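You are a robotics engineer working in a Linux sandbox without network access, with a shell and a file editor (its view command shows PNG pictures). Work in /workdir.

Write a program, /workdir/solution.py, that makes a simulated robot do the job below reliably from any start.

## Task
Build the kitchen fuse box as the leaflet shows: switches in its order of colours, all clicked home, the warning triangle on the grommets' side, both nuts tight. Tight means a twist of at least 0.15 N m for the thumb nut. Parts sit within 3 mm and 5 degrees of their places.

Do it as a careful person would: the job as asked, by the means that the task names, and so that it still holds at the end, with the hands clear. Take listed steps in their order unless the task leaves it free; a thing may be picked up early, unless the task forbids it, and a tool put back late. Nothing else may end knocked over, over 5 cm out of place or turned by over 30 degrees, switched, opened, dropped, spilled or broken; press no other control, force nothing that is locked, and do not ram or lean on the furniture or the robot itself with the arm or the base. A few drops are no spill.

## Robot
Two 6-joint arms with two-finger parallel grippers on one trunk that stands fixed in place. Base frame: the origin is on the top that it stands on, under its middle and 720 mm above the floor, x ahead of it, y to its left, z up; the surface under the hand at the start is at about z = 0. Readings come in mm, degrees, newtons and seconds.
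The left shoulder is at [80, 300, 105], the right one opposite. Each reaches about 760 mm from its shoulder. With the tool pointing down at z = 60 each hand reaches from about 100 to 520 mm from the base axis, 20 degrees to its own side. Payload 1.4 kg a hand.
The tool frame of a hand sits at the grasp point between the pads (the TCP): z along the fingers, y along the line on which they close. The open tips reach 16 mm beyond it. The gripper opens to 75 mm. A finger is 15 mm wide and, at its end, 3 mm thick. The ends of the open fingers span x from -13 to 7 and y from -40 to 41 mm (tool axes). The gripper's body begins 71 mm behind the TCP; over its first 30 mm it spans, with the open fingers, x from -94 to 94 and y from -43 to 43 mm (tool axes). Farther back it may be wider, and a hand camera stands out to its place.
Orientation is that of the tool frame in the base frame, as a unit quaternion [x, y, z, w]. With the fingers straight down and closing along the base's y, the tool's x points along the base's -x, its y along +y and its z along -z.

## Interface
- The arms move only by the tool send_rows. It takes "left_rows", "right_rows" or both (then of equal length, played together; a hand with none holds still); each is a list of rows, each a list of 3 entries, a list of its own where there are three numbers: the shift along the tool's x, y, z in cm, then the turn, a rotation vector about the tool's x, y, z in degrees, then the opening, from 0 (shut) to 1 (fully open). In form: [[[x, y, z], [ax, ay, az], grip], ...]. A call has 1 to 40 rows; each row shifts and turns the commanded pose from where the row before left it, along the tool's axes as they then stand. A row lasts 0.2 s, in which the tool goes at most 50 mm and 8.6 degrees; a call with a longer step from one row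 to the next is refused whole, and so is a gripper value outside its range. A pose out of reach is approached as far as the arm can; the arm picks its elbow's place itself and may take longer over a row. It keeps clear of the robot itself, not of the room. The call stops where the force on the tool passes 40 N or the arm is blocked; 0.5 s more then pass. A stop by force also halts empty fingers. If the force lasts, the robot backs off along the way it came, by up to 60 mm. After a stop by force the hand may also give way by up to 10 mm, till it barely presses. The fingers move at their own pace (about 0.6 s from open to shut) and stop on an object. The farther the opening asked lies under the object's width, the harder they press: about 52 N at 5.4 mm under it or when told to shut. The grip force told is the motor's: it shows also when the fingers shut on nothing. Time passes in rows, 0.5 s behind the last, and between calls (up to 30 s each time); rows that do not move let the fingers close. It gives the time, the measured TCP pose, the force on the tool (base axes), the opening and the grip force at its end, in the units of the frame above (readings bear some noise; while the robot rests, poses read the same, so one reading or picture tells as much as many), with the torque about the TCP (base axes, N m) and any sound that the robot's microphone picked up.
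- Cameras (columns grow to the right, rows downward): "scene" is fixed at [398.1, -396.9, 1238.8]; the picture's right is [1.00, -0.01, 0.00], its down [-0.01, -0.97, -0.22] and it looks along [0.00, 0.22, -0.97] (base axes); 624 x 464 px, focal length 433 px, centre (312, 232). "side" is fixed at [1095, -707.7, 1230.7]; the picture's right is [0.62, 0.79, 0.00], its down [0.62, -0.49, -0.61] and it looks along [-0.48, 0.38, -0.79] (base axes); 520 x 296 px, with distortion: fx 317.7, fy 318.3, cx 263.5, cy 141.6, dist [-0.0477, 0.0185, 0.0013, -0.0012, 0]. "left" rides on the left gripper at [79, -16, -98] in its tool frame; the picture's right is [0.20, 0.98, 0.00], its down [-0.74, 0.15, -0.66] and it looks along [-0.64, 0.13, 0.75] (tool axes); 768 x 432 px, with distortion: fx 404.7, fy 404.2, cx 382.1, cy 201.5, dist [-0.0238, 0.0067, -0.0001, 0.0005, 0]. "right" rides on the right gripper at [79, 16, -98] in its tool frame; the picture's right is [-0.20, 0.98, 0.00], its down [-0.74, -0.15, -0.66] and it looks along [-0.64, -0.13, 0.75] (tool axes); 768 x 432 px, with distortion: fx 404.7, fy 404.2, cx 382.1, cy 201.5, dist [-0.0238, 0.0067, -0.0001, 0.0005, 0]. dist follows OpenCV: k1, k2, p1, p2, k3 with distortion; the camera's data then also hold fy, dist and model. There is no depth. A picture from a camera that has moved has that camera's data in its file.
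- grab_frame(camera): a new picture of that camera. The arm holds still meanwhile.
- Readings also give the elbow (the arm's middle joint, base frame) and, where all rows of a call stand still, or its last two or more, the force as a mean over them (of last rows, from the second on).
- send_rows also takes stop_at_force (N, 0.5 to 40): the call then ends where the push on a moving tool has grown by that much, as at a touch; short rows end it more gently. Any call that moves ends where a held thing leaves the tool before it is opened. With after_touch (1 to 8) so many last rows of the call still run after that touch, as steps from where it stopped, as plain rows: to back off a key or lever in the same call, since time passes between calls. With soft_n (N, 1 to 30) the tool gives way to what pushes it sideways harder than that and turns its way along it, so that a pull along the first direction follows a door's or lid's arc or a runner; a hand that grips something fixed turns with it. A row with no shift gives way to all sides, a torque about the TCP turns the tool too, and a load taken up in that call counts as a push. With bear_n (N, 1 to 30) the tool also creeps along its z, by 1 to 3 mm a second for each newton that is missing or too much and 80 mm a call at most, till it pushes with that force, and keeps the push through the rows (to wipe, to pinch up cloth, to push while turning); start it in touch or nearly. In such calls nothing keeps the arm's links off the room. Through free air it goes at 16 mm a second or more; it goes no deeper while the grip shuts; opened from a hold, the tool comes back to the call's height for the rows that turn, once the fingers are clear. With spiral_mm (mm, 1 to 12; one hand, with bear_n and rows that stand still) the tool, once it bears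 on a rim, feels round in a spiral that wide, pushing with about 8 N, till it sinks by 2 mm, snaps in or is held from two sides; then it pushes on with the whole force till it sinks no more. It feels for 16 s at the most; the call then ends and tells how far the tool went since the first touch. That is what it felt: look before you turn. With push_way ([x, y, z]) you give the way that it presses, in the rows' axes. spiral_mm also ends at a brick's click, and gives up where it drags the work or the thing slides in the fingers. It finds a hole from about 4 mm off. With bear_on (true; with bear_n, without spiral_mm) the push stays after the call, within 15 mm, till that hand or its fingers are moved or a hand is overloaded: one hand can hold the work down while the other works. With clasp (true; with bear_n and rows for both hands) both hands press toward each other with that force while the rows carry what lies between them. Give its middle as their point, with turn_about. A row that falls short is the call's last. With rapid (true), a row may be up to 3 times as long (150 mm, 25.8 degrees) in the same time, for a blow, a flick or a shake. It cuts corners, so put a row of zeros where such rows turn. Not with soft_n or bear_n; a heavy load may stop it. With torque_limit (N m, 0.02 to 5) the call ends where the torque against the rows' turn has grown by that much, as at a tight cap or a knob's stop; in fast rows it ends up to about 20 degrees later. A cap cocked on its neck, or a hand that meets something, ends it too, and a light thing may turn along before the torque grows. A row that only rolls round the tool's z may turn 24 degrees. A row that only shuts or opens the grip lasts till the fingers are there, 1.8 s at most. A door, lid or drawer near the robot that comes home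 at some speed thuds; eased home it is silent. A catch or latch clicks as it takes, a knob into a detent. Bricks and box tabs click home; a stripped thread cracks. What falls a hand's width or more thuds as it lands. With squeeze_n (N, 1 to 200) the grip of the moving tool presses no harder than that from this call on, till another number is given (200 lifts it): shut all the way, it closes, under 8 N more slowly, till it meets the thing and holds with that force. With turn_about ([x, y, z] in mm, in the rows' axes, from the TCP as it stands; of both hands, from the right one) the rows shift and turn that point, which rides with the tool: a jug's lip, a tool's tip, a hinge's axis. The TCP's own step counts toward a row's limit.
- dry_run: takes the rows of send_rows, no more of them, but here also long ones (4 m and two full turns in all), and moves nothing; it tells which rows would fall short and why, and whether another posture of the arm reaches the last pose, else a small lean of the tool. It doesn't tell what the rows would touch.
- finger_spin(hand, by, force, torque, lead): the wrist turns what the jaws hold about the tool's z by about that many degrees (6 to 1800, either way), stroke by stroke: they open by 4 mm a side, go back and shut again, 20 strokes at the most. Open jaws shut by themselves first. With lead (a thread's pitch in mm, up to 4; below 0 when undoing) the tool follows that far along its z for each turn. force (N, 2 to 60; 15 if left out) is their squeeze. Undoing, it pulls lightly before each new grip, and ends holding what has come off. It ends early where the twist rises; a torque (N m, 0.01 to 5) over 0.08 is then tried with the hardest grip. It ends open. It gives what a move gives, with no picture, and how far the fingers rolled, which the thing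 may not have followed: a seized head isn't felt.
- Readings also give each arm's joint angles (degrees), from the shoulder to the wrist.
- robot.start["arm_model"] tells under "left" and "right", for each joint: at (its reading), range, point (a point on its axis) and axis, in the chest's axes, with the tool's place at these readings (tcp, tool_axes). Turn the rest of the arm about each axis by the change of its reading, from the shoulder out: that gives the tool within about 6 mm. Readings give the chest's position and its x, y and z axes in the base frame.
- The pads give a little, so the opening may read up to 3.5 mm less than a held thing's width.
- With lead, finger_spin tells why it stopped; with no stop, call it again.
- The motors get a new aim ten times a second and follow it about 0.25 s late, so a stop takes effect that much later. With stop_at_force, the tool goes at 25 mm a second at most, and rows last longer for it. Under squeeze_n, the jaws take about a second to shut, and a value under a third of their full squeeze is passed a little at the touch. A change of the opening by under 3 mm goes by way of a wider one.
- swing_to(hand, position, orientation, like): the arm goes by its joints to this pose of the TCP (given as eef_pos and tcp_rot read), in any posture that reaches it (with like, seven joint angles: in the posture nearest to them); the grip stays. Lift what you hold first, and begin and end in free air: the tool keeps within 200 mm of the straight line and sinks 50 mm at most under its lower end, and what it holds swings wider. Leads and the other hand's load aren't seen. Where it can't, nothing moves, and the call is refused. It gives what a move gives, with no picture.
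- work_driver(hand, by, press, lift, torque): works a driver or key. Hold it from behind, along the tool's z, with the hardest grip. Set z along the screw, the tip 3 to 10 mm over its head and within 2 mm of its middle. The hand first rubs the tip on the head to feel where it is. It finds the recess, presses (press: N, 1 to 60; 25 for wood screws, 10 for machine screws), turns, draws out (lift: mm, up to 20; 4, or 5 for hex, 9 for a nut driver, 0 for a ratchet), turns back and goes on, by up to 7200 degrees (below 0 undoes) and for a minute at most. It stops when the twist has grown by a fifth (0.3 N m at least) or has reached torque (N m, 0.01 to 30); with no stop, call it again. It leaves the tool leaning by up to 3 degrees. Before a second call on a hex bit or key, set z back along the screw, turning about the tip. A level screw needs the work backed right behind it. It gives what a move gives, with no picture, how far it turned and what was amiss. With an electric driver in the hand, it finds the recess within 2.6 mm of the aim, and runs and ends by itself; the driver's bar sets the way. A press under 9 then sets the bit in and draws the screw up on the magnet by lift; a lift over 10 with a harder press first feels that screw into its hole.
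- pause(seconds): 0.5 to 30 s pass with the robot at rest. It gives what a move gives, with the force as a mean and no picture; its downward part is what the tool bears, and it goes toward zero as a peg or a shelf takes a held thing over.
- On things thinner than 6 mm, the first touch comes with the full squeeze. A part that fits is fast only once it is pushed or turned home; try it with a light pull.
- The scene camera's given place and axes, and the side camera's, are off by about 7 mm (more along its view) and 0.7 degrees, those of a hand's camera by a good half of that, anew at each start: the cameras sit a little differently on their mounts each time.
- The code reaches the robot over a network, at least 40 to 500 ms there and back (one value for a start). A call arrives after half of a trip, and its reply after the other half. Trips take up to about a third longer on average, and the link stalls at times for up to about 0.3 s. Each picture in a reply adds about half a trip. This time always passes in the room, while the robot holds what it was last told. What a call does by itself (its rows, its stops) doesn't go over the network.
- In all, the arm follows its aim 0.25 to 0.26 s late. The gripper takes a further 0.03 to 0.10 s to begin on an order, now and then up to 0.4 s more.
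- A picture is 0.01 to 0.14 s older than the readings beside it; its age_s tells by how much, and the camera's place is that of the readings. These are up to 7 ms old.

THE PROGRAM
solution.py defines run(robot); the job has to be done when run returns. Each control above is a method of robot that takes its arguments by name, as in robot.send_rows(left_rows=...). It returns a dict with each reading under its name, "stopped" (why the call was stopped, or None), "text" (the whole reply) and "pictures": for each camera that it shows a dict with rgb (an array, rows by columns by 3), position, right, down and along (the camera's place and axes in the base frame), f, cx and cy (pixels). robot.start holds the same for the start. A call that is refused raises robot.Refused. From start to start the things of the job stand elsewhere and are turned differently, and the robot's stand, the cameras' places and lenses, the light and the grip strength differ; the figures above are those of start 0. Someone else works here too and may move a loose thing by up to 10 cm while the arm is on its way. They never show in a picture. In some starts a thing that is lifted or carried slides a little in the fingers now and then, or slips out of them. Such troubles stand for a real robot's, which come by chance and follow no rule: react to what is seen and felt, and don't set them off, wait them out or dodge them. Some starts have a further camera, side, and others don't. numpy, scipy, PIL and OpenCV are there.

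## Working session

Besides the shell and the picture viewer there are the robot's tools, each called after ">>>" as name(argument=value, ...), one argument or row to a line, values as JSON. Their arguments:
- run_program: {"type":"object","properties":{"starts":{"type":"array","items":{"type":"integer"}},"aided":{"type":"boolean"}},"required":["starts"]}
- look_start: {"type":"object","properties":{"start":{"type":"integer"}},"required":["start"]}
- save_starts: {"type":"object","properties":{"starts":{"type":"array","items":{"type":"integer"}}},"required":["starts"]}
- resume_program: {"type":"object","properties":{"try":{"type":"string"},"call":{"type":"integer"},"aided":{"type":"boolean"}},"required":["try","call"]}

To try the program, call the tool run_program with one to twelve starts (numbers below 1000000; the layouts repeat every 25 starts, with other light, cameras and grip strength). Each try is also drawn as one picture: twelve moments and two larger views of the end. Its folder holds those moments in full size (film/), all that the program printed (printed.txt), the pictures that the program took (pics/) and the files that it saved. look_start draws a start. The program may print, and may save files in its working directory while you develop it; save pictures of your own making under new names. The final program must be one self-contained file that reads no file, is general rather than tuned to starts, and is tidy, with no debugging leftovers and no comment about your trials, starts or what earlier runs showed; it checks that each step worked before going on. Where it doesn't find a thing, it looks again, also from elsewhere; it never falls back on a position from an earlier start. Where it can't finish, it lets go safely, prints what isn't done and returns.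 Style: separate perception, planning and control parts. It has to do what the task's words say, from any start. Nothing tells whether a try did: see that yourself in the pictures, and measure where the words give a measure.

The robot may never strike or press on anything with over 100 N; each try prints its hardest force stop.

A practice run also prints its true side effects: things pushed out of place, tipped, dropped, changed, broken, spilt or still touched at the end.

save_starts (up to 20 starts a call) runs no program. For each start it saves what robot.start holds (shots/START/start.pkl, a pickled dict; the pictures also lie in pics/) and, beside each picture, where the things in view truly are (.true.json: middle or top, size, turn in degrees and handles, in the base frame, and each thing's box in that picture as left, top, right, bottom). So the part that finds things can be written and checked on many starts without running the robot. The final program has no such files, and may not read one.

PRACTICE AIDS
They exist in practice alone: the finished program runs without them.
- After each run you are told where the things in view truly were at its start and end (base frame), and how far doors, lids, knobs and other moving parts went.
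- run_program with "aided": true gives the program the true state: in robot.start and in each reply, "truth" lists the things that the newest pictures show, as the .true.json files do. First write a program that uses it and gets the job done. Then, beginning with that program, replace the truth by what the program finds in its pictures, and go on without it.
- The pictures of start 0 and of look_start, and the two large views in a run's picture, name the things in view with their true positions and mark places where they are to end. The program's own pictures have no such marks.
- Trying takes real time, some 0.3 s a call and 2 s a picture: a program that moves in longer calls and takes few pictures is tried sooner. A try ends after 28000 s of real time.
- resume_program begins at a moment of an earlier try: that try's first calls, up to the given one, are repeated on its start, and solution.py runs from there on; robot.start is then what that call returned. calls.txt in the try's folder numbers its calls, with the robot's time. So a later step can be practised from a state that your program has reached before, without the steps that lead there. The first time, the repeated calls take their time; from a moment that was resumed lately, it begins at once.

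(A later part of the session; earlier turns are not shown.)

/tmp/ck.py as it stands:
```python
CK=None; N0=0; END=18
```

```bash
cd /workdir; cat src/45_space.py src/46_looking.py src/47_transfer.py
```

```text
# ======================================================================================================
# Planning: free space and paths
# ======================================================================================================


class Space:
    """The table and the things on it, as obstacles."""

    FAR = 30.0

    def __init__(self, things):
        self.things = []
        for thing in things:
            corners = apply(thing.pose, thing.shape.corners)
            self.things.append((thing.shape, inverse(thing.pose).astype(np.float32), corners.min(0), corners.max(0)))

    def room(self, centres, radii, table=True):
        """For each set of balls, with centres given as sets by 3 by balls, the least distance from the obstacles."""
        centres, radii = centres.astype(np.float32), radii.astype(np.float32)
        lows, highs = (centres - radii).min(2), (centres + radii).max(2)
        result = np.minimum(lows[:, 2], self.FAR) if table else np.full(len(centres), self.FAR, np.float32)
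        for shape, inward, low, high in self.things:
            near = np.flatnonzero(np.maximum(lows - high, low - highs).max(1) < result)
            if len(near):
                local = inward[:3, :3] @ centres[near] + inward[:3, 3:]
                middle, half = (v[:, None].astype(np.float32) for v in (shape.middle, shape.high - shape.middle))
                rows, which = np.nonzero((np.abs(local - middle) - half).max(1) - radii < result[near, None])
                if len(rows):
                    np.minimum.at(result, near[rows], shape.distance(local[rows, :, which]) - radii[which])
        return result.astype(float)

    def clearance(self, poses, balls, table=True):
        """For each pose, the least distance from the obstacles of balls (x, y, z, radius) that ride with it."""
        columns = np.vstack([balls.T[:3], np.ones(len(balls))], dtype=np.float32)
        return self.room(poses[:, :3].astype(np.float32) @ columns, balls[:, 3], table)


PARKED = np.array([-55, -20, 92, 72, 90, 0.0])
LINK_RADII = np.array([42, 42, 52, 48, 42, 42, 42, 45.0])


def link_centres(points):
    """Centres of balls that cover the upper arm and the forearm, from the points on the joints' axes."""
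    return np.stack([points[..., joint, :] + share * (points[..., joint + 1, :] - points[..., joint, :])
                     for joint, shares in ((1, (0.5, 0.75, 1)), (2, (0.2, 0.4, 0.6, 0.8, 1))) for share in shares], -2)


def from_rod(centres, start, end):
    along = (end - start)[..., None, :]
    share = np.clip(((centres - start[..., None, :]) * along).sum(-1) / (along ** 2).sum(-1), 0, 1)
    return np.linalg.norm(centres - start[..., None, :] - share[..., None] * along, axis=-1)


def body_clearance(model, joints, opening):
    """For an array of postures, about how far the arm is from its own body, the mast and the other arm when parked."""
    tool, points, _ = model.chain(joints)
    # A ball is x, y, z, radius and the share of the opening by which it moves along y.
    pairs = [(1, 10, 6, 12, 0.5), (-10, 2, -44, 26, 0.5), (-8, 43, -55, 30, 0), (-66, 40, -64, 34, 0)]
    balls = np.array([(x, side * y, z, radius, side * share) for x, y, z, radius, share in pairs for side in (-1, 1)]
                     + [(-37, 0, -123, 38, 0), (81, 17 if model.side == 'right' else -17, -110, 27, 0)])
    centres = apply(tool, balls[:, :3]) + (np.reshape(opening, (-1, 1)) * balls[:, 4])[..., None] * tool[:, None, :3, 1]
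    plates = [np.linalg.norm(np.maximum(np.abs(centres - model.base * [1, side, 1] + [3, 0, 0]) - [32, 104, 54], 0), axis=-1) for side in (1, -1)]
    own = plates + [from_rod(centres, np.array([0, 0, -50.0]), np.array([0, 0, 45.0])) - 45,
                    np.linalg.norm(centres - points[:, 1:2], axis=-1) - 40, from_rod(centres, points[:, 1], points[:, 2]) - 28]
    centres, radii = np.concatenate([centres, points[:, 4:], link_centres(points)], 1), np.r_[balls[:, 3], 45, 45, LINK_RADII]
    other = model.chain(PARKED)[1] * [1, -1, 1]
    foreign = [np.linalg.norm(centres[..., :2], axis=-1) - 20] + [from_rod(centres, *other[i:i + 2]) - 60 for i in (1, 2)]
    return np.minimum((np.min(own, 0) - balls[:, 3]).min(1), (np.min(foreign, 0) - radii).min(1))


def strain(hand, poses, opening):
    """For an array of tool poses, a cost that grows near the joints' limits and the robot's body; inf beyond them."""
    joints = hand.readings_for(poses)
    leeway = hand.model.leeway(joints)
    cost = np.full(leeway.shape, np.inf)
    reached = (leeway > 2.5) & (joints[..., 2] > 14)
    body = body_clearance(hand.model, joints[reached], np.broadcast_to(opening, cost.shape)[reached])
    stretch = np.maximum(45 - joints[reached][:, 2], 0) / 20
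    cost[reached] = np.where(body > 8, (np.maximum(9 - leeway[reached], 0) / 4) ** 2 + (np.maximum(24 - body, 0) / 8) ** 2 + stretch, np.inf)
    return cost


def swept(hand, a, b):
    """How far the hand and its load move between postures, roughly."""
    first, second = hand.model.forward(a), hand.model.forward(b)
    return np.linalg.norm(first[..., :3, 3] - second[..., :3, 3], axis=-1) + 1.5 * np.abs(a - b).max(-1)


def leaned(hand, pose, limit=45, leeway=4):
    """The posture for a pose, with the fingers leaning outward about the tool's point as little as reach demands."""
    axis = np.cross(unit((pose[:3, 3] - hand.model.base) * [1, 1, 0]), [0, 0, 1])
    joints = hand.readings_for(np.array([about(pose[:3, 3], turn(axis, angle)) @ pose for angle in np.linspace(0, limit, 16)]))
    reached = np.flatnonzero(hand.model.leeway(joints) > leeway)
    return joints[reached[0]] if len(reached) else None


def stepping_stones(hand, start, goal, spare, seed):
    """Postures above both ends of a path and high over the table, and a number of spare ones at random."""
    stones = []
    for joints in (start, goal):
        pose = hand.pose_at(joints)
        inward = unit((hand.model.base - pose[:3, 3]) * [1, 1, 0])
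        for rise, back in ((15, 0), (35, 0), (65, 0), (100, 0), (135, 0), (35, 40), (80, 70), (120, 120), (70, -50)):
            stones.append(leaned(hand, shift(*(inward * back + [0, 0, rise])) @ pose))
        stones.append(leaned(hand, pose @ shift(z=-45)))
    for share, middle in itertools.product((0, 0.5, 1), ([-15, 98, 72, 90], [-5, 75, 72, 90], [10, 62, 72, 90])):
        ends = start + share * (goal - start)
        stones.append(np.r_[ends[0], middle, ends[5]])
    stones = np.array([stone for stone in stones if stone is not None])
    random = np.random.default_rng(seed)
    pool = np.vstack([stones, start, goal])
    extra = pool[random.integers(len(pool), size=spare)] + random.normal(size=(spare, 6)) * [8, 8, 8, 10, 10, 20]
    stones = np.vstack([stones, extra])
    return stones[hand.model.leeway(stones) > 3]


def find_path(hand, space, balls, opening, goal):
    """Postures, one for each row of a call, that take the hand and its load to a goal; None where none is found.

    The path keeps a margin that grows with the distance from its ends, and it is slower where room is scarce.
    """
    def room(joints):
        links = link_centres(hand.model.chain(joints)[1]).swapaxes(1, 2)
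        return np.min([space.clearance(hand.pose_at(joints), balls), space.room(links, LINK_RADII),
                       np.maximum(body_clearance(hand.model, joints, opening) - 2, -1)], 0)

    def needed(joints):
        return np.min([np.minimum(0.6 * own, own - 0.5) + 0.12 * swept(hand, joints, end) for own, end in zip(own_room, ends)]
                      + [np.full(len(joints), 13.0)], 0)

    def leg(a, b):
        return a + np.linspace(0, 1, int(swept(hand, a, b) / 7) + 2)[:, None] * (b - a)

    ends = np.array([hand.joints, goal])
    own_room = room(ends)
    for spare in (0, 60, 250):
        stones = stepping_stones(hand, *ends, spare, spare)
        nodes = np.vstack([ends, stones[room(stones) > needed(stones)]])
        costs = swept(hand, nodes[:, None], nodes[None]) + 25
        checked = np.zeros(costs.shape, bool)
        for _ in range(250):
            lengths, before = dijkstra(costs, indices=0, return_predecessors=True)
            if lengths[1] > 1e5:
                break
            route = [1]
            while route[0] != 0:
                route.insert(0, before[route[0]])
            open_legs = [(i, j) for i, j in zip(route, route[1:]) if not checked[i, j]]
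            if not open_legs:
                postures = np.vstack([leg(nodes[i], nodes[j]) for i, j in zip(route, route[1:])])
                return paced(hand, postures, room(postures))
            for i, j in open_legs:
                postures = leg(nodes[i], nodes[j])
                free = room(postures)
                costs[i, j] = costs[j, i] = costs[i, j] * (1 + np.maximum(25 - free, 0).mean() / 10) if (free > needed(postures)).all() else 1e6
                checked[i, j] = checked[j, i] = True
    return None


def paced(hand, postures, room):
    """A path's postures spaced out in time: slowly at its ends and corners and near obstacles."""
    steps = swept(hand, postures[:-1], postures[1:])
    done = np.cumsum(steps)
    corners = np.r_[0, done[steps < 1e-6], done[-1]]
    speed = np.minimum(6 + 1.4 * np.maximum(room[1:], 0), 12 + 0.6 * np.abs(done[:, None] - corners).min(1))
    clock = np.r_[0, np.cumsum(np.maximum(steps / speed, np.abs(np.diff(postures, axis=0)).max(1) / 7) + 1e-6)]
    times = np.linspace(0, clock[-1], int(clock[-1]) + 2)[1:]
    return np.array([np.interp(times, clock, column) for column in postures.T]).T


# ======================================================================================================
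# Planning: where to look from
# ======================================================================================================

GAZE = unit([0, -0.22, 1])
ATTITUDES = np.array([turn('z', heading) @ turn('y', pitch) @ turn('x', roll) @ DOWN for heading in range(0, 360, 20)
                      for pitch in range(-60, 49, 12) for roll in (-24, -12, 0, 12, 24)])


def in_sight(lens, camera, screens, points):
    """Which of the points a camera at a pose would see."""
    local = apply(inverse(camera), points)
    seen = (local[:, 2] > 40) & lens.inside(lens.pixels(local), 12)
    if seen.any():
        offsets = points[seen] - camera[:3, 3]
        seen[seen] = cast(screens, camera[:3, 3], unit(offsets))[0] > np.linalg.norm(offsets, axis=1) - 2
    return seen


def viewpoints(hand, things, points, distance, near, used=(), headroom=70):
    """Postures, best first, from which the hand's camera sees the points from about a distance.

    They lie close to a given posture, keep the fingers high and keep the camera off the places that were used.
    """
    centre, opening = points.mean(0), round(hand.opening)
    cameras = np.tile(ATTITUDES @ hand.camera.local, (6, 1, 1))
    rays, factors = cameras[:, :3, :3] @ GAZE, np.repeat([0.7, 0.85, 1, 1.2, 1.5, 2], len(ATTITUDES))
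    cameras[:, :3, 3] = centre - rays * (distance * factors)[:, None]
    tools = cameras @ inverse(hand.camera.local)
    costs = strain(hand, tools, opening) + 4 * np.abs(np.log(factors)) + 12 * np.maximum(rays[:, 2] + 0.75, 0)
    costs += (np.maximum(headroom + 16 - tools[:, 2, 3], 0) / 15) ** 2
    for place in used:
        costs += 8 * np.exp(-(np.linalg.norm(cameras[:, :3, 3] - place, axis=1) / 130) ** 2)
    alive = np.flatnonzero(np.isfinite(costs))
    joints = hand.readings_for(tools[alive])
    costs = costs[alive] + swept(hand, joints, near) / 130
    order = np.argsort(costs)[:200]
    room = Space(things).clearance(tools[alive[order]], hand_hull(opening, 8))
    costs[order] += crowding(room - 10, 18)
    options = []
    for index in sorted(order, key=costs.__getitem__)[:40]:
        if np.isinf(costs[index]) or (options and costs[index] > min(options)[0] + 1.5):
            break
        screens = things + [Thing(hand_shape(opening), tools[alive[index]])]
        hidden = 1 - in_sight(hand.lens, cameras[alive[index]], screens, points).mean()
        options.append((costs[index] + 9 * hidden, index))
    return [joints[index] for _, index in sorted(options)]

# ======================================================================================================
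# Planning: which hand takes a part how, and where it is set down on its way
# ======================================================================================================

LIFT = shift(z=10)
SPARES = (13, 7)
LOOSE = 5
NUT_OPENING = 38


class Move:
    """One hand brings a part with one grasp to a target: its seat (in the box's frame) or a place on the table."""

    def __init__(self, hand, grasp, way, target, cost):
        self.hand, self.grasp, self.way, self.target, self.cost = hand, grasp, way, target, cost


def crowding(room, wanted):
    """Cost of having less room than wanted; inf with next to none."""
    return np.where(room > 0.4, 3 * (np.maximum(wanted - room, 0) / wanted) ** 2, np.inf)


def between(start, end, count):
    """Poses on the straight way from one pose to another, the end among them."""
    rotation = to_twist(inverse(start) @ end) * [0, 0, 0, 1, 1, 1]
    return np.array([shift(*(end - start)[:3, 3] * share) @ start @ from_twist(rotation * share) for share in np.linspace(0, 1, count + 1)[1:]])


def skin_balls(shape, pose=np.eye(4)):
    return np.pad(apply(pose, shape.skin), ((0, 0), (0, 1)))


def fingers_spare(space, pose, grasp):
    """How much wider than the part the fingers best open to take it at a pose, and the cost of the room left."""
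    tool = pose @ grasp.pose
    tools = np.array([tool, *between(tool, tool @ grasp.back, 3), LIFT @ tool])
    costs = [crowding(space.clearance(tools, hand_hull(grasp.opening(spare)), False).min(), 7) + (SPARES[0] - spare) / 5 for spare in SPARES]
    return SPARES[np.argmin(costs)], float(min(costs))


def seat_room(space, seat, tool, width):
    """The least room of the fingers on the last stretch into a seat, where the tool has the given pose, and as they let go."""
    tools = np.array([shift(z=rise) @ tool for rise in np.linspace(0, seat.entry[-1][2, 3], 4)])
    return min(space.clearance(tools, hand_hull(opening), False).min() for opening in (width - 2, width + LOOSE))


class Transfer:
    """Finds the cheapest chain of moves that brings a part to its seat.

    The graph's nodes are holds (a hand and a grasp) and places on the table; room is checked only along chains tried.
    """

    RELAY = 7.0

    def __init__(self, hands, space, box, seat, banned=()):
        self.hands, self.space, self.box, self.seat, self.kind = hands, space, box, seat, seat.kind
        self.holds = [(hand, grasp) for hand in hands for grasp in self.kind.grasps]
        self.tools = np.array([grasp.pose for grasp in self.kind.grasps])
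        self.backs = np.array([grasp.back for grasp in self.kind.grasps])
        self.own = np.array([np.inf if hold in banned else hold[1].cost for hold in self.holds])
        self.lifting = self.own + [np.inf if grasp.weak else 0 for _, grasp in self.holds]
        self.seated = [seat.pose @ twin for twin in self.kind.twins]
        self.at_seat = np.array([self._seat_costs(pose) for pose in self.seated])
        if seat.way == 'screw':
            self.at_seat += 12 * np.minimum(self.at_seat / 6, 1).mean(0) - 4
        self.places, self.at_places = [], np.zeros((0, len(self.holds)))
        self.checked = set()

    def _strain(self, variants, usable):
        """For each hold the worst strain over variants of the tool poses, which are arrays ending in grasps by 4 by 4."""
        costs = []
        for hand in self.hands:
            cost = np.where(np.broadcast_to(usable, variants[0].shape[:-2]), 0.0, np.inf)
            openings = np.broadcast_to([grasp.opening(SPARES[0]) for grasp in self.kind.grasps], cost.shape)
            for poses in variants:
                alive = np.isfinite(cost)
                cost[alive] = np.maximum(cost[alive], strain(hand, poses[alive], openings[alive]))
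            costs.append(cost)
        return np.concatenate(costs, -1)

    def _seat_costs(self, pose):
        variants = [self.box @ offset @ pose @ self.tools for offset in (np.eye(4), self.seat.entry[-1])]
        slants = np.array([grasp.slant for grasp in self.kind.grasps])
        penalty = (slants / (30 if self.seat.way == 'screw' else 60)) ** 2
        return self._strain(variants, slants < 62) + np.tile(penalty, len(self.hands))

    def _table_costs(self, poses):
        """For poses that are alike but for their place and heading on the table, the costs of all holds."""
        tools = poses[:, None] @ self.tools
        hulls = [hand_hull(grasp.opening(SPARES[0])) for grasp in self.kind.grasps]
        heights = np.array([(hull[:, :3] @ tool[2, :3] + tool[2, 3] - hull[:, 3]).min() for tool, hull in zip(tools[0], hulls)])
        slants = np.degrees(np.arccos(np.clip(-tools[0, :, 2, 2], -1, 1)))
        extra = crowding(heights, 2.5) + (slants / 50) ** 2
        return self._strain([tools, tools @ self.backs, LIFT @ tools], np.isfinite(extra)) + np.tile(extra, len(self.hands))

    def _add_places(self, poses, limit):
        """Adds up to so many of the poses as places, where the part has room."""
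        poses = poses[np.random.default_rng(0).permutation(len(poses))[:4 * limit]]
        room = self.space.clearance(poses, skin_balls(self.kind.shape), False)
        chosen = np.flatnonzero(room > 9)[:limit]
        if len(chosen):
            self.places += list(poses[chosen])
            self.at_places = np.vstack([self.at_places, self._table_costs(poses[chosen]) + (Space.FAR - room[chosen, None]) / 20])

    def _add_free_places(self, rests):
        """Places between the arms and in open ground before each, at a number of headings."""
        spots = np.array([(x, y, 0) for x in range(140, 441, 50) for y in range(-560, 561, 40)], float)
        reach = np.min([np.linalg.norm(spots - hand.model.base, axis=1) for hand in self.hands], 0)
        room = self.space.clearance(np.array([shift(*spot) for spot in spots]), np.array([[0, 0, 5, 25.0]]), False)
        shared, open_ground = (room > 0) & (np.abs(spots[:, 1]) < 130), (room >= Space.FAR) & (spots[:, 1] % 80 == 0)
        spots = spots[(shared | open_ground) & (reach > 150) & (reach < 430)]
        for rest in rests:
            self._add_places(np.array([planar(x, y, yaw) @ rest for x, y, _ in spots for yaw in range(0, 360, 30)]), 300)

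    def first_move(self, pose):
        """The first move of the best chain from a pose on the table; None where there is no chain."""
        at_start = self._table_costs(pose[None])[0]
        direct = self._search(pose, at_start + self.lifting, 0)
        if direct and direct.cost < self.RELAY + 3:
            return direct
        upright = pose[2, 2] > 0.9 and self.kind.steady[0] is self.kind.rests[0]
        self._add_free_places(self.kind.steady[:1] if upright else self.kind.steady)
        return self._search(pose, at_start + self.lifting, 3) or self._drag(pose, at_start + self.own)

    def onward_move(self, hand, grasp, seated):
        """Where a hand that holds the part already should take it; to the seat only if seated allows it."""
        self._add_free_places(self.kind.steady)
        holding = np.array([0 if hold == (hand, grasp) else np.inf for hold in self.holds])
        return self._search(None, holding, 3, 0 if seated else 1)

    def aside_move(self, pose, away_from):
        """A move to a free place well away from a point."""
        self._add_free_places([rest for rest in self.kind.steady if rest[2, :3] @ pose[2, :3] > 0.9])
        far = np.linalg.norm(np.array(self.places)[:, :2, 3] - away_from[:2], axis=1) > 260
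        self.at_places[~far] = np.inf
        return self._search(pose, self._table_costs(pose[None])[0] + self.lifting, 3, 1)

    def _drag(self, pose, at_start):
        """A short slide over the table to a place from which a chain goes on."""
        first = len(self.places)
        steps = [planar(x, y, 0) @ about(pose[:3, 3], turn('z', yaw)) @ pose for yaw in (0, -25, 25, -50, 50)
                 for x, y in itertools.product(range(-150, 151, 30), repeat=2)]
        self._add_places(np.array(steps), 400)
        balls = skin_balls(self.kind.shape)
        least = min(5, self.space.clearance(pose[None], balls, False)[0] - 1)
        barred = np.zeros(self.at_places.shape)
        barred[:first] = np.inf
        barred[first:] += np.array([[sum(gap(pose, place)) / 60] for place in self.places[first:]]).reshape(-1, 1)
        for _ in range(300):
            move = self._search(pose, at_start, 3, 1, barred)
            if move is None:
                return None
            index, hold = next(i for i, place in enumerate(self.places) if place is move.target), self.holds.index((move.hand, move.grasp))
            poses = between(pose, move.target, 16)
            tools = poses @ move.grasp.pose
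            if self.space.clearance(poses, balls, False).min() < least:
                barred[index] = np.inf
            elif self.space.clearance(tools, hand_hull(move.grasp.width), False).min() < 2 or np.isinf(strain(move.hand, tools, move.grasp.width)).any():
                barred[index, hold] = np.inf
            else:
                return Move(move.hand, move.grasp, 'drag', move.target, move.cost)
        return None

    def _search(self, pose, at_start, most, least=0, first_leg=0.0):
        """The first move of the cheapest chain with so many stops at most and least; first_leg adds to the first stop's costs."""
        count, at_start, started = len(self.tools), at_start.copy(), set()
        for _ in range(3000):
            total, links = self._cheapest(at_start, most if self.places else 0, least, first_leg)
            if not links:
                return None
            fresh = [link for link in links if (*link[:2], link[2] % count) not in self.checked | started]
            if not fresh:
                (_, _, hold), (where, index, _) = links[:2]
                return Move(*self.holds[hold], where, (self.seated if where == 'seat' else self.places)[index], total)
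            where, index, hold = fresh[0]
            (started if where == 'start' else self.checked).add((where, index, hold % count))
            grasp, alike = self.holds[hold][1], slice(hold % count, None, count)
            if where == 'seat':
                room = seat_room(self.space, self.seat, self.box @ self.seated[index] @ grasp.pose, grasp.width)
                self.at_seat[index, alike] += crowding(room, 3)
            elif where == 'place':
                self.at_places[index, alike] += fingers_spare(self.space, self.places[index], grasp)[1]
            elif pose is not None:
                at_start[alike] += fingers_spare(self.space, pose, grasp)[1]
        return None

    def _cheapest(self, at_start, most, least, first_leg):
        """Total cost and links (where, index, hold) of the cheapest chain; no links where there is none."""
        onward = self.at_seat.min(0)
        totals, steps = [at_start + onward + (np.inf if least else 0)], []
        for stops in range(most):
            if min(total.min() for total in totals) < (stops + 1) * self.RELAY:
                break
            usable = np.flatnonzero(np.isfinite(onward + self.lifting))
            if not len(usable):
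                break
            taking = self.at_places[:, usable] + (onward + self.lifting)[usable]
            leaving = self.at_places + taking.min(1, keepdims=True) + self.RELAY
            steps.append((leaving, usable[taking.argmin(1)]))
            onward = leaving.min(0)
            totals.append(at_start + ((leaving + first_leg).min(0) if np.ndim(first_leg) else onward))
        stops, hold = np.unravel_index(np.argmin(totals), np.shape(totals))
        if np.isinf(totals[stops][hold]):
            return np.inf, []
        total, links = float(totals[stops][hold]), [('start', 0, hold)]
        for leaving, taken in steps[:stops][::-1]:
            place = (leaving[:, hold] + (first_leg[:, hold] if np.ndim(first_leg) and len(links) == 1 else 0)).argmin()
            links += [('place', place, hold), ('place', place, taken[place])]
            hold = taken[place]
        return total, links + [('seat', self.at_seat[:, hold].argmin(), hold)]



def pressing_attitude(hand, space, spot):
    """The best turn of the shut hand for pressing down on a spot; None where it cannot get there."""
    attitudes = ATTITUDES[ATTITUDES[:, 2, 2] < -0.75]
    tools = shift(*spot) @ attitudes @ shift(*-FINGERTIP)
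    costs = np.maximum(strain(hand, shift(z=-8) @ tools, 0), strain(hand, shift(z=20) @ tools, 0)) + 30 * (1 + attitudes[:, 2, 2])
    order = np.argsort(costs)[:60]
    costs = costs[order] + crowding(space.clearance(shift(z=4) @ tools[order], hand_hull(0)), 4)
    return attitudes[order[costs.argmin()]] if np.isfinite(costs.min()) else None


def stroke(hand, space, nut, grip):
    """Poses of the tool along the longest clockwise sweep about a nut's axis for which it has reach and room.

    The grip is the tool's pose in the nut's frame.
    """
    poses = np.array([nut @ turn('z', -angle) @ grip for angle in range(0, 360, 8)])
    free = np.isfinite(strain(hand, poses, NUT_OPENING) + strain(hand, shift(z=12) @ poses, NUT_OPENING))
    free &= space.clearance(shift(z=3) @ poses, hand_hull(NUT_OPENING)) > 1
    lengths = [np.argmin(np.roll(free, -first)) for first in range(len(poses))]
    return np.roll(poses, -np.argmax(lengths), 0)[:max(lengths)]
```

```bash
cd /workdir; cat src/50_arm.py src/60_skills.py src/70_job.py
```

```text
# ======================================================================================================
# Control: one arm
# ======================================================================================================


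class Trouble(Exception):
    """A step did not go as planned."""


class Friction:
    """Learns how far each joint's aim has to lead it, by direction and load."""

    def __init__(self):
        self.factors = np.array([[0, -0.1, -0.1, -0.05, 0, 0], [0.6, 1.05, 1.05, 1.15, 1.15, 0.95],
                                 [0, -0.045, 0, 0, 0, 0], [0, 0.14, 0.1, 0.2, 0, 0]]).T
        self.covariance = np.tile(np.diag([0.08, 0.25, 0.03, 0.04]) ** 2, (6, 1, 1))

    @staticmethod
    def features(directions, weight):
        load = weight - [0, 4.2, 5.2, 0.2, 0, 0]
        return np.stack([np.ones(6), directions, load, directions * load], 1)

    def lead(self, directions, weight):
        return (self.features(directions, weight) * self.factors).sum(1)

    def learn(self, directions, weight, lags):
        self.covariance += np.diag([0.01, 0.015, 0, 0]) ** 2
        for joint, features in enumerate(self.features(directions, weight)):
            if directions[joint]:
                link = self.covariance[joint] @ features
                gain = link / (features @ link + 0.18 ** 2)
                self.factors[joint] += gain * np.clip(lags[joint] - features @ self.factors[joint], -0.6, 0.6)
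                self.covariance[joint] -= np.outer(gain, link)


class Arm:
    """Moves one arm by its joints, making up for their friction and their softness."""

    STIFFNESS = np.array([80.0, 80.0, 80.0, 10.0, 10.0, 10.0])
    JUMP = np.array([0.09, 0.17, 0.17, 0.14, 0.12, 0.15])

    def __init__(self, robot, hand):
        self.robot, self.hand, self.side, self.model = robot, hand, hand.side, hand.model
        self.grip = 1.0
        self.friction = Friction()
        self.reply, self.heard, self.aim = robot.start, '', None
        self.regain_aim()

    def read(self, reply):
        """Takes in a reply's readings; the tool's position refines the rounded joint angles."""
        self.reply = reply
        self.heard += reply.get('heard') or ''
        joints = np.array(reply[self.side + '_joint angles'])[self.model.USED]
        tool = self.model.forward(joints)
        jacobian = tool[:3, :3] @ self.model.jacobian(joints)[:3]
        miss = np.array(reply[self.side + '_eef_pos']) - tool[:3, 3]
        self.hand.moved_to(joints + jacobian.T @ np.linalg.solve(jacobian @ jacobian.T + 6 * np.eye(3), miss))
        self.hand.opening = reply[self.side + '_grip_width']

    def rows(self, postures, start):
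        """Rows that take the commanded pose through the postures."""
        rows = []
        for pose in self.model.forward(np.clip(postures, *(self.model.limits + [0.7, -0.7]).T)):
            count = int(max(gap(start, pose)[0] / 48, gap(start, pose)[1] / 8.4)) + 1
            for remaining in range(count, 0, -1):
                step = to_twist(inverse(start) @ pose) / remaining
                rows.append([(step[:3] / 10).tolist(), np.degrees(step[3:]).tolist(), float(self.grip)])
                start = start @ from_twist(step)
        return rows

    def send(self, postures):
        rows = self.rows(postures, self.aim)
        for first in range(0, len(rows), 40):
            batch = rows[first:first + 40]
            reply = self.robot.send_rows(**{self.side + '_rows': batch})
            for move, rotation, _ in batch:
                self.aim = self.aim @ from_twist(np.r_[np.array(move) * 10, np.radians(rotation)])
            self.read(reply)
            if reply['stopped'] or 'out of reach' in reply['text']:
                self.regain_aim()
                raise Trouble(reply['stopped'] or 'the arm fell short')

    def regain_aim(self):
        """Gives the arm a known aim where it stands; rows only tell changes, so their small losses add up."""
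        aim = self.model.forward(self.hand.joints + self.lead(self.hand.joints))
        try:
            self.read(self.robot.swing_to(hand=self.side, position=aim[:3, 3].tolist(), like=self.reply[self.side + '_joint angles'],
                                          orientation=Rotation.from_matrix(aim[:3, :3]).as_quat().tolist()))
        except self.robot.Refused:
            pass
        self.aim = aim

    def lead(self, joints, directions=0.0):
        return self.friction.lead(np.zeros(6) + directions, self.model.weight(joints))

    def follow(self, postures, learn=True):
        """Goes through the postures and comes to rest at the last, with no pull left on the joints."""
        path = np.vstack([self.hand.joints, postures])
        directions = np.clip(np.diff(path, axis=0) / 0.03, -1, 1)
        aims = [joints + self.lead(joints, way) for joints, way in zip(path[1:], directions)]
        first = path[0] + self.lead(path[0], 0.8 * directions[0])
        self.send([first] + aims + [aims[-1]] * 3 + [path[-1] + self.lead(path[-1])])
        if learn:
            run = path[-1] - path[max(0, len(path) - 5)]
            sure = (np.abs(run) > 0.5) & (run * directions[-1] >= np.abs(run))
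            self.friction.learn(np.where(sure, directions[-1], 0), self.model.weight(path[-1]), aims[-1] - self.hand.joints)

    def straight(self, pose, step=6.0, learn=True):
        """Moves the tool along a straight line to where it truly has the pose."""
        distance, angle = gap(self.hand.pose, pose)
        postures = [leaned(self.hand, stage, 15, 1.5) for stage in between(self.hand.pose, pose, int(max(distance, 3 * angle) / step) + 1)]
        if any(posture is None for posture in postures):
            raise Trouble('the pose is out of reach')
        self.follow(postures, learn)

    def settle(self, pose, point, tolerance, tries=10):
        """Nudges the tool to a pose with as few joints as will do, since each moves in small jumps.

        What counts is the error at a point of the tool's frame; the tolerance is a twist in the room's axes.
        """
        subsets, stuck = np.array(list(itertools.product([False, True], repeat=6))[1:]), np.zeros(6)
        for attempt in range(tries + 1):
            here = self.hand.pose @ shift(*point)
            scale = np.kron(np.eye(2), here[:3, :3]) / tolerance[:, None]
            error = scale @ to_twist(inverse(here) @ pose @ shift(*point))
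            if np.abs(error).max() < 1 + 0.05 * attempt or attempt == tries:
                return float(np.abs(error).max())
            jacobian = scale @ adjoint(shift(*np.negative(point))) @ self.model.jacobian(self.hand.joints)
            options = []
            for subset in subsets:
                step = np.zeros(6)
                step[subset] = np.linalg.lstsq(jacobian[:, subset], error, rcond=None)[0]
                step = np.sign(step) * np.maximum(np.abs(step), 1.3 * self.JUMP)
                options.append((((error - jacobian @ step) ** 2).sum() + ((jacobian * self.JUMP * subset) ** 2).sum(), step))
            step = min(options, key=lambda option: option[0])[1]
            start = self.hand.joints
            aim = start + step + self.lead(start, np.sign(step)) + np.where(stuck * step > 0, stuck, 0)
            kick = np.sign(step) * np.maximum(0.45 - np.abs(step), 0)
            self.send([aim + kick, aim, aim, start + step + self.lead(start)])
            stayed = (self.hand.joints - start) * step < 0.3 * step ** 2
            stuck = np.where(step == 0, stuck, np.clip(stuck + 0.2 * np.sign(step), -0.8, 0.8) * stayed)

    def give(self, joints, force, point):
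        """By how much the joints' aims must lie beyond a posture for a point of the tool to push down with a force."""
        force = -force * self.hand.pose_at(joints)[2, :3]
        torques = np.degrees(self.model.jacobian(joints)).T @ np.r_[force, np.cross(point, force)] / 1000
        return np.degrees(torques / self.STIFFNESS)

    def sweep(self, poses, force, point):
        """Rolls through the poses while pushing down; gives the twist that the wrist meets at the end, in N m."""
        path = np.vstack([self.hand.joints, self.hand.readings_for(poses)])
        directions = np.clip(np.diff(path, axis=0) / 0.1, -1, 1)
        aims = [joints + self.lead(joints, way) + self.give(joints, force, point) for joints, way in zip(path[1:], directions)]
        self.send(aims + [aims[-1]] * 2)
        twist = np.radians(path[-1] - self.hand.joints)[5] * self.STIFFNESS[5]
        self.relax()
        return twist

    def push(self, pose, force, point):
        """Pushes down with a point of the tool, which stands about at the pose; a tremor frees the joints' friction."""
        joints = self.hand.readings_for(pose)
        aim = joints + self.give(joints, force, point)
        self.send([aim + self.lead(joints, way) for way in (0.7, -0.7, 0.7, -0.7, 0)])

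    def relax(self):
        self.send([self.hand.joints + self.lead(self.hand.joints)] * 2)

    def set_grip(self, opening, squeeze=200):
        self.grip = float(np.clip(opening / FULL_OPENING, 0, 1))
        self.read(self.robot.send_rows(**{self.side + '_rows': [[[0, 0, 0], [0, 0, 0], self.grip]]}, squeeze_n=squeeze))

# ======================================================================================================
# Control: skills of one hand
# ======================================================================================================


class Worker:
    """One arm that looks, takes, carries and fits parts."""

    PROBES = ((0, 0), (0, 0), (0.8, 0.6), (-0.8, -0.6), (0.6, -0.9), (-0.6, 0.9))
    NUT_SQUEEZE = 24
    TIGHT = 0.21

    def __init__(self, world, hand):
        self.world, self.hand, self.arm = world, hand, Arm(world.robot, hand)
        self.load, self.grasp = None, None

    def travel(self, goals):
        """Goes by a free path to the first of the postures to which there is one."""
        opening = round(self.grasp.width if self.load else self.arm.grip * FULL_OPENING)
        balls = hand_hull(opening, 6)
        if self.load:
            balls = np.vstack([balls, skin_balls(self.load.shape, self.load.local)])
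        for goal in [goal for goal in goals if goal is not None][:3]:
            path = find_path(self.hand, self.world.space(self.load), balls, opening, goal)
            if path is not None:
                self.arm.follow(path)
                return self.arm.regain_aim()
        raise Trouble('there is no free path')

    def park(self):
        goals = [PARKED + [more, 0, 0, 0, 0, 0] for more in (0, 15, -15)]
        if min(np.abs(goal - self.hand.joints).max() for goal in goals) > 5:
            self.travel(goals)

    def look_at(self, piece, distance, near=None, used=()):
        """Goes to where the camera sees a piece well, and gives the view."""
        points = apply(piece.pose, piece.shape.skin)
        points = points[points[:, 2] >= np.median(points[:, 2])]
        points = points[::len(points) // 40 + 1]
        self.travel(viewpoints(self.hand, self.world.things(), points, distance, self.hand.joints if near is None else near, used))
        return self.look()

    def look(self):
        view = self.world.look(self.hand)
        self.world.refine(view, self.world.box)
        return view

    def check_loose(self, view, part):
        """Makes sure that a part on the table is about where it is thought to be."""
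        self.world.belief.loosen(part, on_table(part.pose, 1.5, 2))
        if not self.world.refine(view, part).good:
            raise Trouble(f'the {part.kind.name} is not where it was')

    def take(self, part, grasp):
        """Grips a part that lies on the table."""
        spare = fingers_spare(self.world.space(part), part.pose, grasp)[0]
        self.check_loose(self.look_at(part, 220, leaned(self.hand, part.pose @ grasp.pose @ grasp.back)), part)
        self.arm.grip = grasp.opening(spare) / FULL_OPENING
        self.travel([leaned(self.hand, part.pose @ grasp.pose @ grasp.back, 15)])
        self.check_loose(self.look(), part)
        self.arm.settle(part.pose @ grasp.pose @ grasp.back, PAD, spreads(1.3, 4, 2, 2), 3)
        self.arm.straight(part.pose @ grasp.pose, 5)
        self.arm.settle(part.pose @ grasp.pose, PAD, spreads(0.9, 1, 1.2, 1.5), 4)
        self.arm.set_grip(0)
        if not grasp.width - 4.5 < self.hand.opening < grasp.width + 2:
            raise Trouble(f'the fingers missed the {part.kind.name}')
        self.world.attach(part, self.hand, grasp)
        self.load, self.grasp = part, grasp

    def watch(self):
        """Looks at the held part and what lies round it."""
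        view = self.look()
        self.world.allow_slip(self.load)
        if not self.world.refine(view, self.load).good:
            raise Trouble(f'the {self.load.kind.name} is not in the fingers as it should be')

    def tool_for(self, pose):
        """The tool's pose that gives the held part a pose."""
        return pose @ inverse(self.load.local)

    def let_go(self, spare, way):
        """Opens the fingers a little and draws them back to a pose."""
        self.arm.set_grip(self.grasp.opening(spare))
        self.load = self.grasp = None
        self.arm.straight(way, learn=False)

    def set_down(self, place):
        """Carries the held part to a place on the table and leaves it there."""
        part = self.load
        self.arm.straight(LIFT @ self.hand.pose, learn=False)
        self.travel([leaned(self.hand, self.tool_for(LIFT @ place), 15)])
        self.watch()
        self.arm.settle(self.tool_for(LIFT @ place), part.local[:3, 3], spreads(4, 3, 1, 3), 3)
        self.arm.straight(self.tool_for(shift(z=-1) @ place), 3, False)
        self.arm.push(self.tool_for(place), 3, apply(part.local, part.shape.middle))
        self.arm.relax()
        self.world.put_down(part)
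        self.let_go(fingers_spare(self.world.space(part), part.pose, self.grasp)[0], self.hand.pose @ self.grasp.back)

    def height(self, seat, part):
        """How far above its seat a part is thought to be."""
        return seat.miss(inverse(self.world.box.pose) @ part.pose)[2]

    def insert(self, seat, target):
        """Carries the held part to its seat, where it is to have the target pose, and fits it."""
        def tool(offset):
            return self.tool_for(self.world.box.pose @ offset @ target)

        part = self.load
        if seat.way == 'screw':
            target = inverse(self.world.box.pose) @ self.nut_stroke(seat, inverse(part.local))[1] @ part.local
        self.arm.straight(LIFT @ self.hand.pose, learn=False)
        self.travel([leaned(self.hand, tool(seat.entry[0]), 15)])
        self.watch()
        for x, y in self.PROBES:
            probe = shift(x, y)
            self.arm.straight(tool(probe @ seat.entry[-1]), 4)
            self.watch()
            self.arm.settle(tool(probe @ seat.entry[-1]), part.local[:3, 3], spreads(0.5, 1.5, 0.7, 0.7))
            self.arm.heard = ''
            if (self.start_thread if seat.way == 'screw' else self.drive)(seat, tool(probe)):
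                break
        else:
            self.arm.straight(tool(seat.entry[0]), 4, False)
            raise Trouble(f'the {part.kind.name} does not go in')
        self.world.put_in(part)
        seat.part = part
        if seat.way == 'screw':
            grasp, self.load, self.grasp = self.grasp, None, None
            return self.tighten(seat, grasp)
        self.let_go(LOOSE + 1, shift(z=18) @ self.hand.pose)

    def bear_down(self, seat, pose, point, height):
        """Pushes ever harder toward a pose of the tool, till there is a click or the height shows that it is of no use."""
        try:
            for force in (4, 8, 12, 17, 23):
                if 'snap' in self.arm.heard or (force > 8 and (height() > seat.catch or seat.way == 'slide' and height() < 0.8)):
                    break
                self.arm.push(shift(z=max(height(), 0) - 1) @ pose, force, point)
        except Trouble:
            pass
        self.arm.relax()

    def drive(self, seat, tool):
        """Lowers the held part into its seat and pushes it home; tells whether it went in."""
        self.arm.straight(tool, 2.5, False)
        self.bear_down(seat, tool, self.load.local[:3, 3], lambda: self.height(seat, self.load))
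        if 'snap' in self.arm.heard:
            seat.home = True
            return True
        self.watch()
        return self.height(seat, self.load) < seat.catch

    def nut_stroke(self, seat, grip):
        """The tool's poses for a stroke on a nut at the height of its seat."""
        others = [part for part in (self.load, seat.part) if part]
        poses = stroke(self.hand, self.world.space(*others), self.world.box.pose @ seat.pose, grip)
        if len(poses) < 5:
            raise Trouble('there is no room to turn the nut')
        return poses

    def start_thread(self, seat, tool):
        """Sets the held nut on its stud and gives it a first turn; tells whether a light pull finds it fast."""
        nut, point = self.load, self.load.local[:3, 3]
        self.arm.straight(shift(z=5) @ tool, 2.5, False)
        self.arm.push(shift(z=self.height(seat, nut) - 1) @ tool, 3, point)
        height = self.height(seat, nut)
        if height > seat.catch:
            return False
        poses = self.nut_stroke(seat, inverse(nut.local))
        self.arm.sweep(shift(z=height - 0.5) @ poses, 3, point)
        before = self.hand.pose
        self.arm.push(shift(z=3) @ before, -4, point)
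        fast = self.hand.pose[2, 3] - before[2, 3] < 3.5
        self.arm.push(before, 0, point)
        if not fast:
            self.arm.follow(self.hand.readings_for(shift(z=height + 3) @ poses[::-1]), False)
        return fast

    def tighten(self, seat, grasp):
        """Turns a nut down stroke by stroke, from its side; the fingers' squeeze is such that they slip once it is tight."""
        nut, poses, slipped = seat.part, self.nut_stroke(seat, grasp.pose), 0
        for count in range(3200 // (8 * len(poses)) + 3):
            level = shift(z=max(self.height(seat, nut), 0))
            self.arm.set_grip(NUT_OPENING)
            self.arm.follow(self.hand.readings_for(np.vstack([shift(z=2) @ level @ poses[::-1], level @ poses[:1]])), False)
            self.arm.regain_aim()
            if slipped == 2 or count % 3 == 0:
                self.world.belief.loosen(nut, np.r_[0.3, 0.3, 1.5, 0, 0, 0])
                if not self.world.refine(self.look(), nut).good:
                    raise Trouble('the nut is not on its stud')
                poses = self.nut_stroke(seat, grasp.pose)
            if slipped == 2:
                seat.home = True
                return self.arm.straight(shift(z=22) @ self.hand.pose, learn=False)
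            self.arm.settle(level @ poses[0], PAD, spreads(1.8, 2, 3, 6), 2)
            self.arm.set_grip(0, self.NUT_SQUEEZE)
            slipped = slipped + 1 if self.arm.sweep(level @ poses, 1, PAD) > self.TIGHT else 0
        raise Trouble('the nut does not get tight')

    def press(self, seat):
        """Presses a part that is in its seat home, with the tips of the shut fingers."""
        def tool(height):
            return shift(*apply(seat.part.pose, seat.spot) + [0, 0, height]) @ attitude @ shift(*-FINGERTIP)

        attitude = pressing_attitude(self.hand, self.world.space(), apply(seat.part.pose, seat.spot))
        if attitude is None:
            raise Trouble(f'the {seat.kind.name} is out of reach')
        self.arm.set_grip(0)
        self.travel([leaned(self.hand, tool(14), 15)])
        self.world.refine(self.look(), seat.part)
        self.arm.settle(tool(8), FINGERTIP, spreads(1, 2, 3, 4), 4)
        self.arm.heard = ''
        self.arm.straight(tool(0), 2.5, False)
        self.bear_down(seat, tool(-1), FINGERTIP, lambda: 1.0)
        seat.home |= 'snap' in self.arm.heard
        self.arm.straight(tool(20), learn=False)

    def inspect(self, seat):
        """Looks at a part in the box; gives the twist by which it is off its seat, or None if it is not seen there."""
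        self.arm.grip = 1.0
        if seat.home:
            seat.part.local = shift(*-seat.miss(seat.part.local)[:3]) @ seat.part.local
        self.world.belief.reset(seat.part, spreads(1.5, 1.5, 1.5, 1.5))
        used = []
        for _ in range(3):
            view = self.look_at(seat.part, 220, used=used)
            if self.world.refine(view, seat.part).good:
                return seat.miss(seat.part.local)
            used.append(view.pose[:3, 3])
        return None

# ======================================================================================================
# The job
# ======================================================================================================


class Job:
    def __init__(self, robot):
        self.world, self.seats = World(robot), leaflet_seats()
        self.workers = {hand: Worker(self.world, hand) for hand in self.world.hands}

    def worker(self, hand):
        """The worker for a hand, with the other arm out of its way."""
        for other, worker in self.workers.items():
            if other is not hand:
                worker.park()
        return self.workers[hand]

    def fill(self, seat):
        for _ in range(5):
            moves = [(Transfer(self.world.hands, self.world.space(part), self.world.box.pose, seat).first_move(part.pose), part)
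                     for part in self.world.loose(seat.kind)]
            move, part = min((pair for pair in moves if pair[0]), key=lambda pair: pair[0].cost)
            worker = self.worker(move.hand)
            worker.take(part, move.grasp)
            if move.way == 'seat':
                worker.insert(seat, move.target)
                print('MISS', fmt(worker.inspect(seat)), seat.home)
                if seat.way == 'click' and not seat.home:
                    worker.press(seat)
                    print('MISS', fmt(worker.inspect(seat)), seat.home)
                return
            worker.set_down(move.target)
```

```bash
cd /workdir; cat dev/x_dev.py dev/x3.py dev/mk.sh dev/build.sh dev/env.py dev/ck.py dev/show.py
```

```text
# ---------------- development wrapper (not part of the final program) ----------------
import pickle, time, io, base64, zlib, traceback, sys
np.set_printoptions(precision=2,suppress=True,linewidth=200)
def fmt(t): return np.round(np.array(t)*[1,1,1,57.3,57.3,57.3],2)
class Rec:
    def __init__(s,r): s.r=r; s.start=r.start; s.Refused=r.Refused; s.log=[('start',{},r.start,None)]; s.n=0; s.t=0; s.truth=r.start.get('truth'); s.wall=0
    def __getattr__(s,n):
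        f=getattr(s.r,n)
        def call(**k):
            t0=time.time()
            try: o=f(**k)
            except s.Refused as e: s.n+=1; s.log.append((n,k,'refused',s.n)); print('REFUSED',n,e); raise
            s.wall+=time.time()-t0; s.n+=1; s.t=o.get('t',s.t)
            s.log.append((n,k,{a:b for a,b in o.items() if a!='pictures'},s.n))
            if n=='grab_frame': s.truth=o.get('truth')
            extra=[l for l in o['text'].split('\n') if not l.startswith(('t:','left_','right_','chest','truth'))]
            if n not in('send_rows','grab_frame','swing_to') or o.get('stopped') or o.get('heard') or 'out of reach' in o['text']: print(f'    [{s.n}] {n}',{a:b for a,b in k.items() if 'rows' not in a},o.get('stopped'),o.get('heard'),[e[:300] for e in extra[:4]])
            return o
        return call
    def save(s): pickle.dump(s.log,open('log.pkl','wb'))
G=globals(); D={}
def named(job):
    t={'robot':job.world.robot}
    for k,v in G.items():
        if isinstance(v,type) and v.__module__==Job.__module__: t['c'+k]=v
    for i,s in enumerate(job.seats): t['k'+s.kind.name]=s.kind; t['s'+s.kind.name]=s.kind.shape
    return t
def dump(job,name):
    ids={id(v):k for k,v in named(job).items()}
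    class P(pickle.Pickler):
        def persistent_id(s,o): return ids.get(id(o))
        def reducer_override(s,o):
            if isinstance(o,(Shape,View)): return (object.__new__,(type(o),),{k:v for k,v in o.__dict__.items() if k not in('edges','skin','_planes','rgb')})
            if type(o).__module__==Job.__module__: return (object.__new__,(type(o),),o.__dict__)
            return NotImplemented
    b=io.BytesIO(); P(b).dump(job); open(name,'wb').write(zlib.compress(b.getvalue()))
def load(data,robot):
    class J: pass
    j=J(); j.seats=leaflet_seats(); j.world=J(); j.world.robot=robot; t=named(j)
    class U(pickle.Unpickler):
        def persistent_load(s,k): return t[k]
    job=U(io.BytesIO(zlib.decompress(data))).load()
    for s,f in zip(job.seats,j.seats): s.__dict__.update({k:v for k,v in f.__dict__.items() if k not in('part','home')}); s.__dict__.setdefault('home',s.part is not None)
    return job
def wrap(cls,name,before=None,after=None):
    f=getattr(cls,name)
    def g(s,*a,**k):
        if before: before(s,*a,**k)
        r=f(s,*a,**k)
        if after: after(s,r,*a,**k)
        return r
    setattr(cls,name,g)
def nm(p): return p.kind.name if p.kind else 'box' if p is D['job'].world.box else 'scenery'
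def match(kind,name): return kind.name==name or (kind.name.endswith('breaker') and name.startswith(kind.name.split()[0]) and name.endswith('breaker'))
def vs_truth(p):
    ts=[t for t in (D['r'].truth or []) if p.kind and match(p.kind,t['name'])]
    if not ts: return ''
    t=min(ts,key=lambda t:np.linalg.norm(p.middle-t['centre'])); return f"est-true {(p.middle-t['centre']).round(1)} yaw {(yaw_of(p.pose)-t['yaw']+90)%180-90:.1f} tilt {t['tilt']}"
def tag(): return f"[{D['r'].n} t={D['r'].t:.0f}]"
def state(w):
    tg=D.get('target'); rp=w.arm.reply
    off=fmt(to_twist(inverse(w.world.box.pose@shift(*tg[:3,3]))@w.load.pose@inverse(shift(*-tg[:3,3])@tg))) if w.load and tg is not None else ''
    return f"{tag()} off {off} F {rp[w.hand.side+'_contact_force']} w {w.hand.opening} {w.arm.heard}"
def wk(arm): return D['job'].workers[arm.hand]
def install():
    wrap(World,'refine',after=lambda s,r,v,p,*a,**k: r.size and (D.get('quiet') and r.good or print(f'    {tag()} fit',nm(p),r,fmt(r.twist),'' if r.good else 'BAD',vs_truth(p))))
    wrap(Worker,'take',lambda s,p,g,*a: (D.update(target=None,part=p),print(f'  {tag()} take {nm(p)} {p.middle.round()} {s.hand.side} slant {g.slant:.0f} width {g.width} at {g.pose[:3,3]}')),lambda s,r,p,g,*a: print(f'  {tag()} width {s.hand.opening}'))
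    wrap(Worker,'insert',lambda s,seat,t: (D.update(target=t),print(f'  {tag()} insert')),lambda s,r,seat,t: print(f'  {tag()} SEATED',seat.kind.name,fmt(to_twist(inverse(t)@seat.part.local)) if seat.part else None,seat.part and seat.part.local[:3,3]))
    wrap(Worker,'set_down',lambda s,pl: print(f'  {tag()} set down at',pl[:3,3],pl[2,:3]))
    wrap(Arm,'settle',after=lambda s,r,*a: print(f'    settled {r:.2f}',state(wk(s))))
    wrap(Arm,'push',after=lambda s,r,p,f,*a: print(f'    push {f}',state(wk(s))))
    wrap(Arm,'sweep',after=lambda s,r,p,*a: print(f'    sweep {len(p)*8} twist {r:.2f}',state(wk(s))))
    wrap(Arm,'straight',after=lambda s,r,*a,**k: D.get('target') is not None and wk(s).load and print(f'    straight',state(wk(s))))
    wrap(Job,'fill',lambda s,seat,*a: (dump(s,f"ck_{s.seats.index(seat)}_{D['r'].n+D.get('n0',0)}.bin"),print(f"{tag()} === seat {s.seats.index(seat)} {seat.kind.name} wall {time.time()-D['t0']:.0f} robot {D['r'].wall:.0f}")))
def begin(robot,ck=None,n0=0):
    r=Rec(robot); D.update(r=r,t0=time.time(),n0=n0); install()
    D['job']=job=load(base64.b64decode(ck),r) if ck else Job(r)
    return job,r
def seed(job,r):
    w=job.world; box=planar(329.5,-179.7,-90)
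    w.box=Piece(w.belief,base_shape(),box,spreads(3,.2,.1,1))
    w.fixtures+=[Thing(stand_shape(425,300),box@shift(-55,140,0)),Thing(holder_shape(),box@shift(-265,-62,0))]
    T=list(r.start['truth'])+[dict(name='cable grommet',centre=[178,-248,10],yaw=167,tilt=0,foot_top_z=[0,0])]
    v=View(r.start['pictures']['scene'])
    T+=[dict(name='thumb nut',centre=c,yaw=0,tilt=0) for c in v.on_level([(231,352),(233,383)],10)]
    for s in job.seats:
        t=next(t for t in T if match(s.kind,t['name'])); T=[u for u in T if u is not t]
        w.add(s.kind,planar(*t['centre'][:2],t['yaw'])@s.kind.rests[0 if t['tilt']<45 else 1],8 if 'nut' in s.kind.name else 3,3)
    for h,targets in zip(w.hands,([w.parts[8],w.parts[4],w.parts[6],w.parts[12],w.parts[8]],[w.box,w.box,w.parts[14],w.parts[15],w.box])):
        k=job.workers[h]; used=[]
        v=w.look(h,r.start['pictures'][h.side]); w.refine(v,w.box)
        for p in targets:
            v=k.look_at(p,300,used=used); used.append(v.pose[:3,3])
            for o in sorted(w.parts,key=lambda o:-o.shape.radius/np.linalg.norm(o.middle-v.pose[:3,3])):
                if np.linalg.norm(o.middle-v.pose[:3,3])<420: w.refine(v,o)
        print(h.offset.value,h.base.local[:3,3]); k.park()
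def run(robot):
    job,r=begin(robot,CK,N0)
    try:
        if not CK: D['quiet']=1; seed(job,r); D['quiet']=0
        for s in job.seats[:END]:
            for _ in range(2):
                try:
                    if not s.part: job.fill(s)
                except Trouble as e:
                    print('TROUBLE',e)
                    if 'not where' not in str(e): raise
                    p=D['part']; t=min((t for t in r.truth if match(p.kind,t['name'])),key=lambda t:np.linalg.norm(p.middle-t['centre']))
                    p.local=planar(*t['centre'][:2],t['yaw'])@s.kind.rests[0 if t['tilt']<45 else 1]; job.world.belief.reset(p,on_table(p.local,2,2))
        dump(job,f"ck_{END}_{r.n+N0}.bin")
    except Exception: traceback.print_exc(file=sys.stdout)
    finally: r.save()
#!/bin/bash
# mk.sh xfile END [checkpoint.bin]
cd /workdir
if [ -n "$3" ]; then N0=$(basename $3 .bin | awk -F_ '{print $NF}'); echo "CK='$(base64 -w0 $3)'; N0=$N0; END=$2" > /tmp/ck.py; echo "resume at call $N0"; else echo "CK=None; N0=0; END=$2" > /tmp/ck.py; fi
dev/build.sh dev/x_dev.py /tmp/ck.py $1
#!/bin/bash
# build.sh [extra files...] : concatenates the modules (and experiment files) into solution.py
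cd /workdir; cat src/[0-9]*.py "$@" > solution.py; python3 -c "import ast;ast.parse(open('solution.py').read())" && wc -l solution.py
import sys,pickle,json,time,glob,os
sys.path.insert(0,'/workdir/dev')
for _f in sorted(glob.glob('/workdir/src/[0-9]*.py')): exec(compile(open(_f).read(),_f,'exec'))
from mont import mont
np.set_printoptions(precision=2,suppress=True,linewidth=200)
_s=open('/workdir/dev/core.py').read(); exec(_s[_s.index('def toview'):])
def start(s): return pickle.load(open(f'/workdir/shots/{s}/start.pkl','rb'))
def truth(s): return json.load(open(f'/workdir/shots/{s}/pics/000_scene.true.json'))['things']
exec(open('/workdir/dev/env.py').read())
exec(open('/workdir/dev/x_dev.py').read())
import types
def loadck(f):
    class U(pickle.Unpickler): pass
    return load(open(f,'rb').read(),None)
import sys,glob,cv2,os
sys.path.insert(0,os.path.dirname(__file__))
from mont import mont
# show.py out cols scale files...
out,cols,sc=sys.argv[1],int(sys.argv[2]),float(sys.argv[3])
ims=[]
for f in sys.argv[4:]:
    im=cv2.imread(f)
    if 'left' in f or 'right' in f: im=im[::-1,::-1].copy()
    im=cv2.resize(im,None,fx=sc,fy=sc,interpolation=cv2.INTER_CUBIC if sc>1 else cv2.INTER_AREA)
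    cv2.putText(im,os.path.basename(f)[:-4],(5,18),0,0.6,(0,255,255),2); ims.append(im)
cv2.imwrite(out,mont(ims,cols))
```

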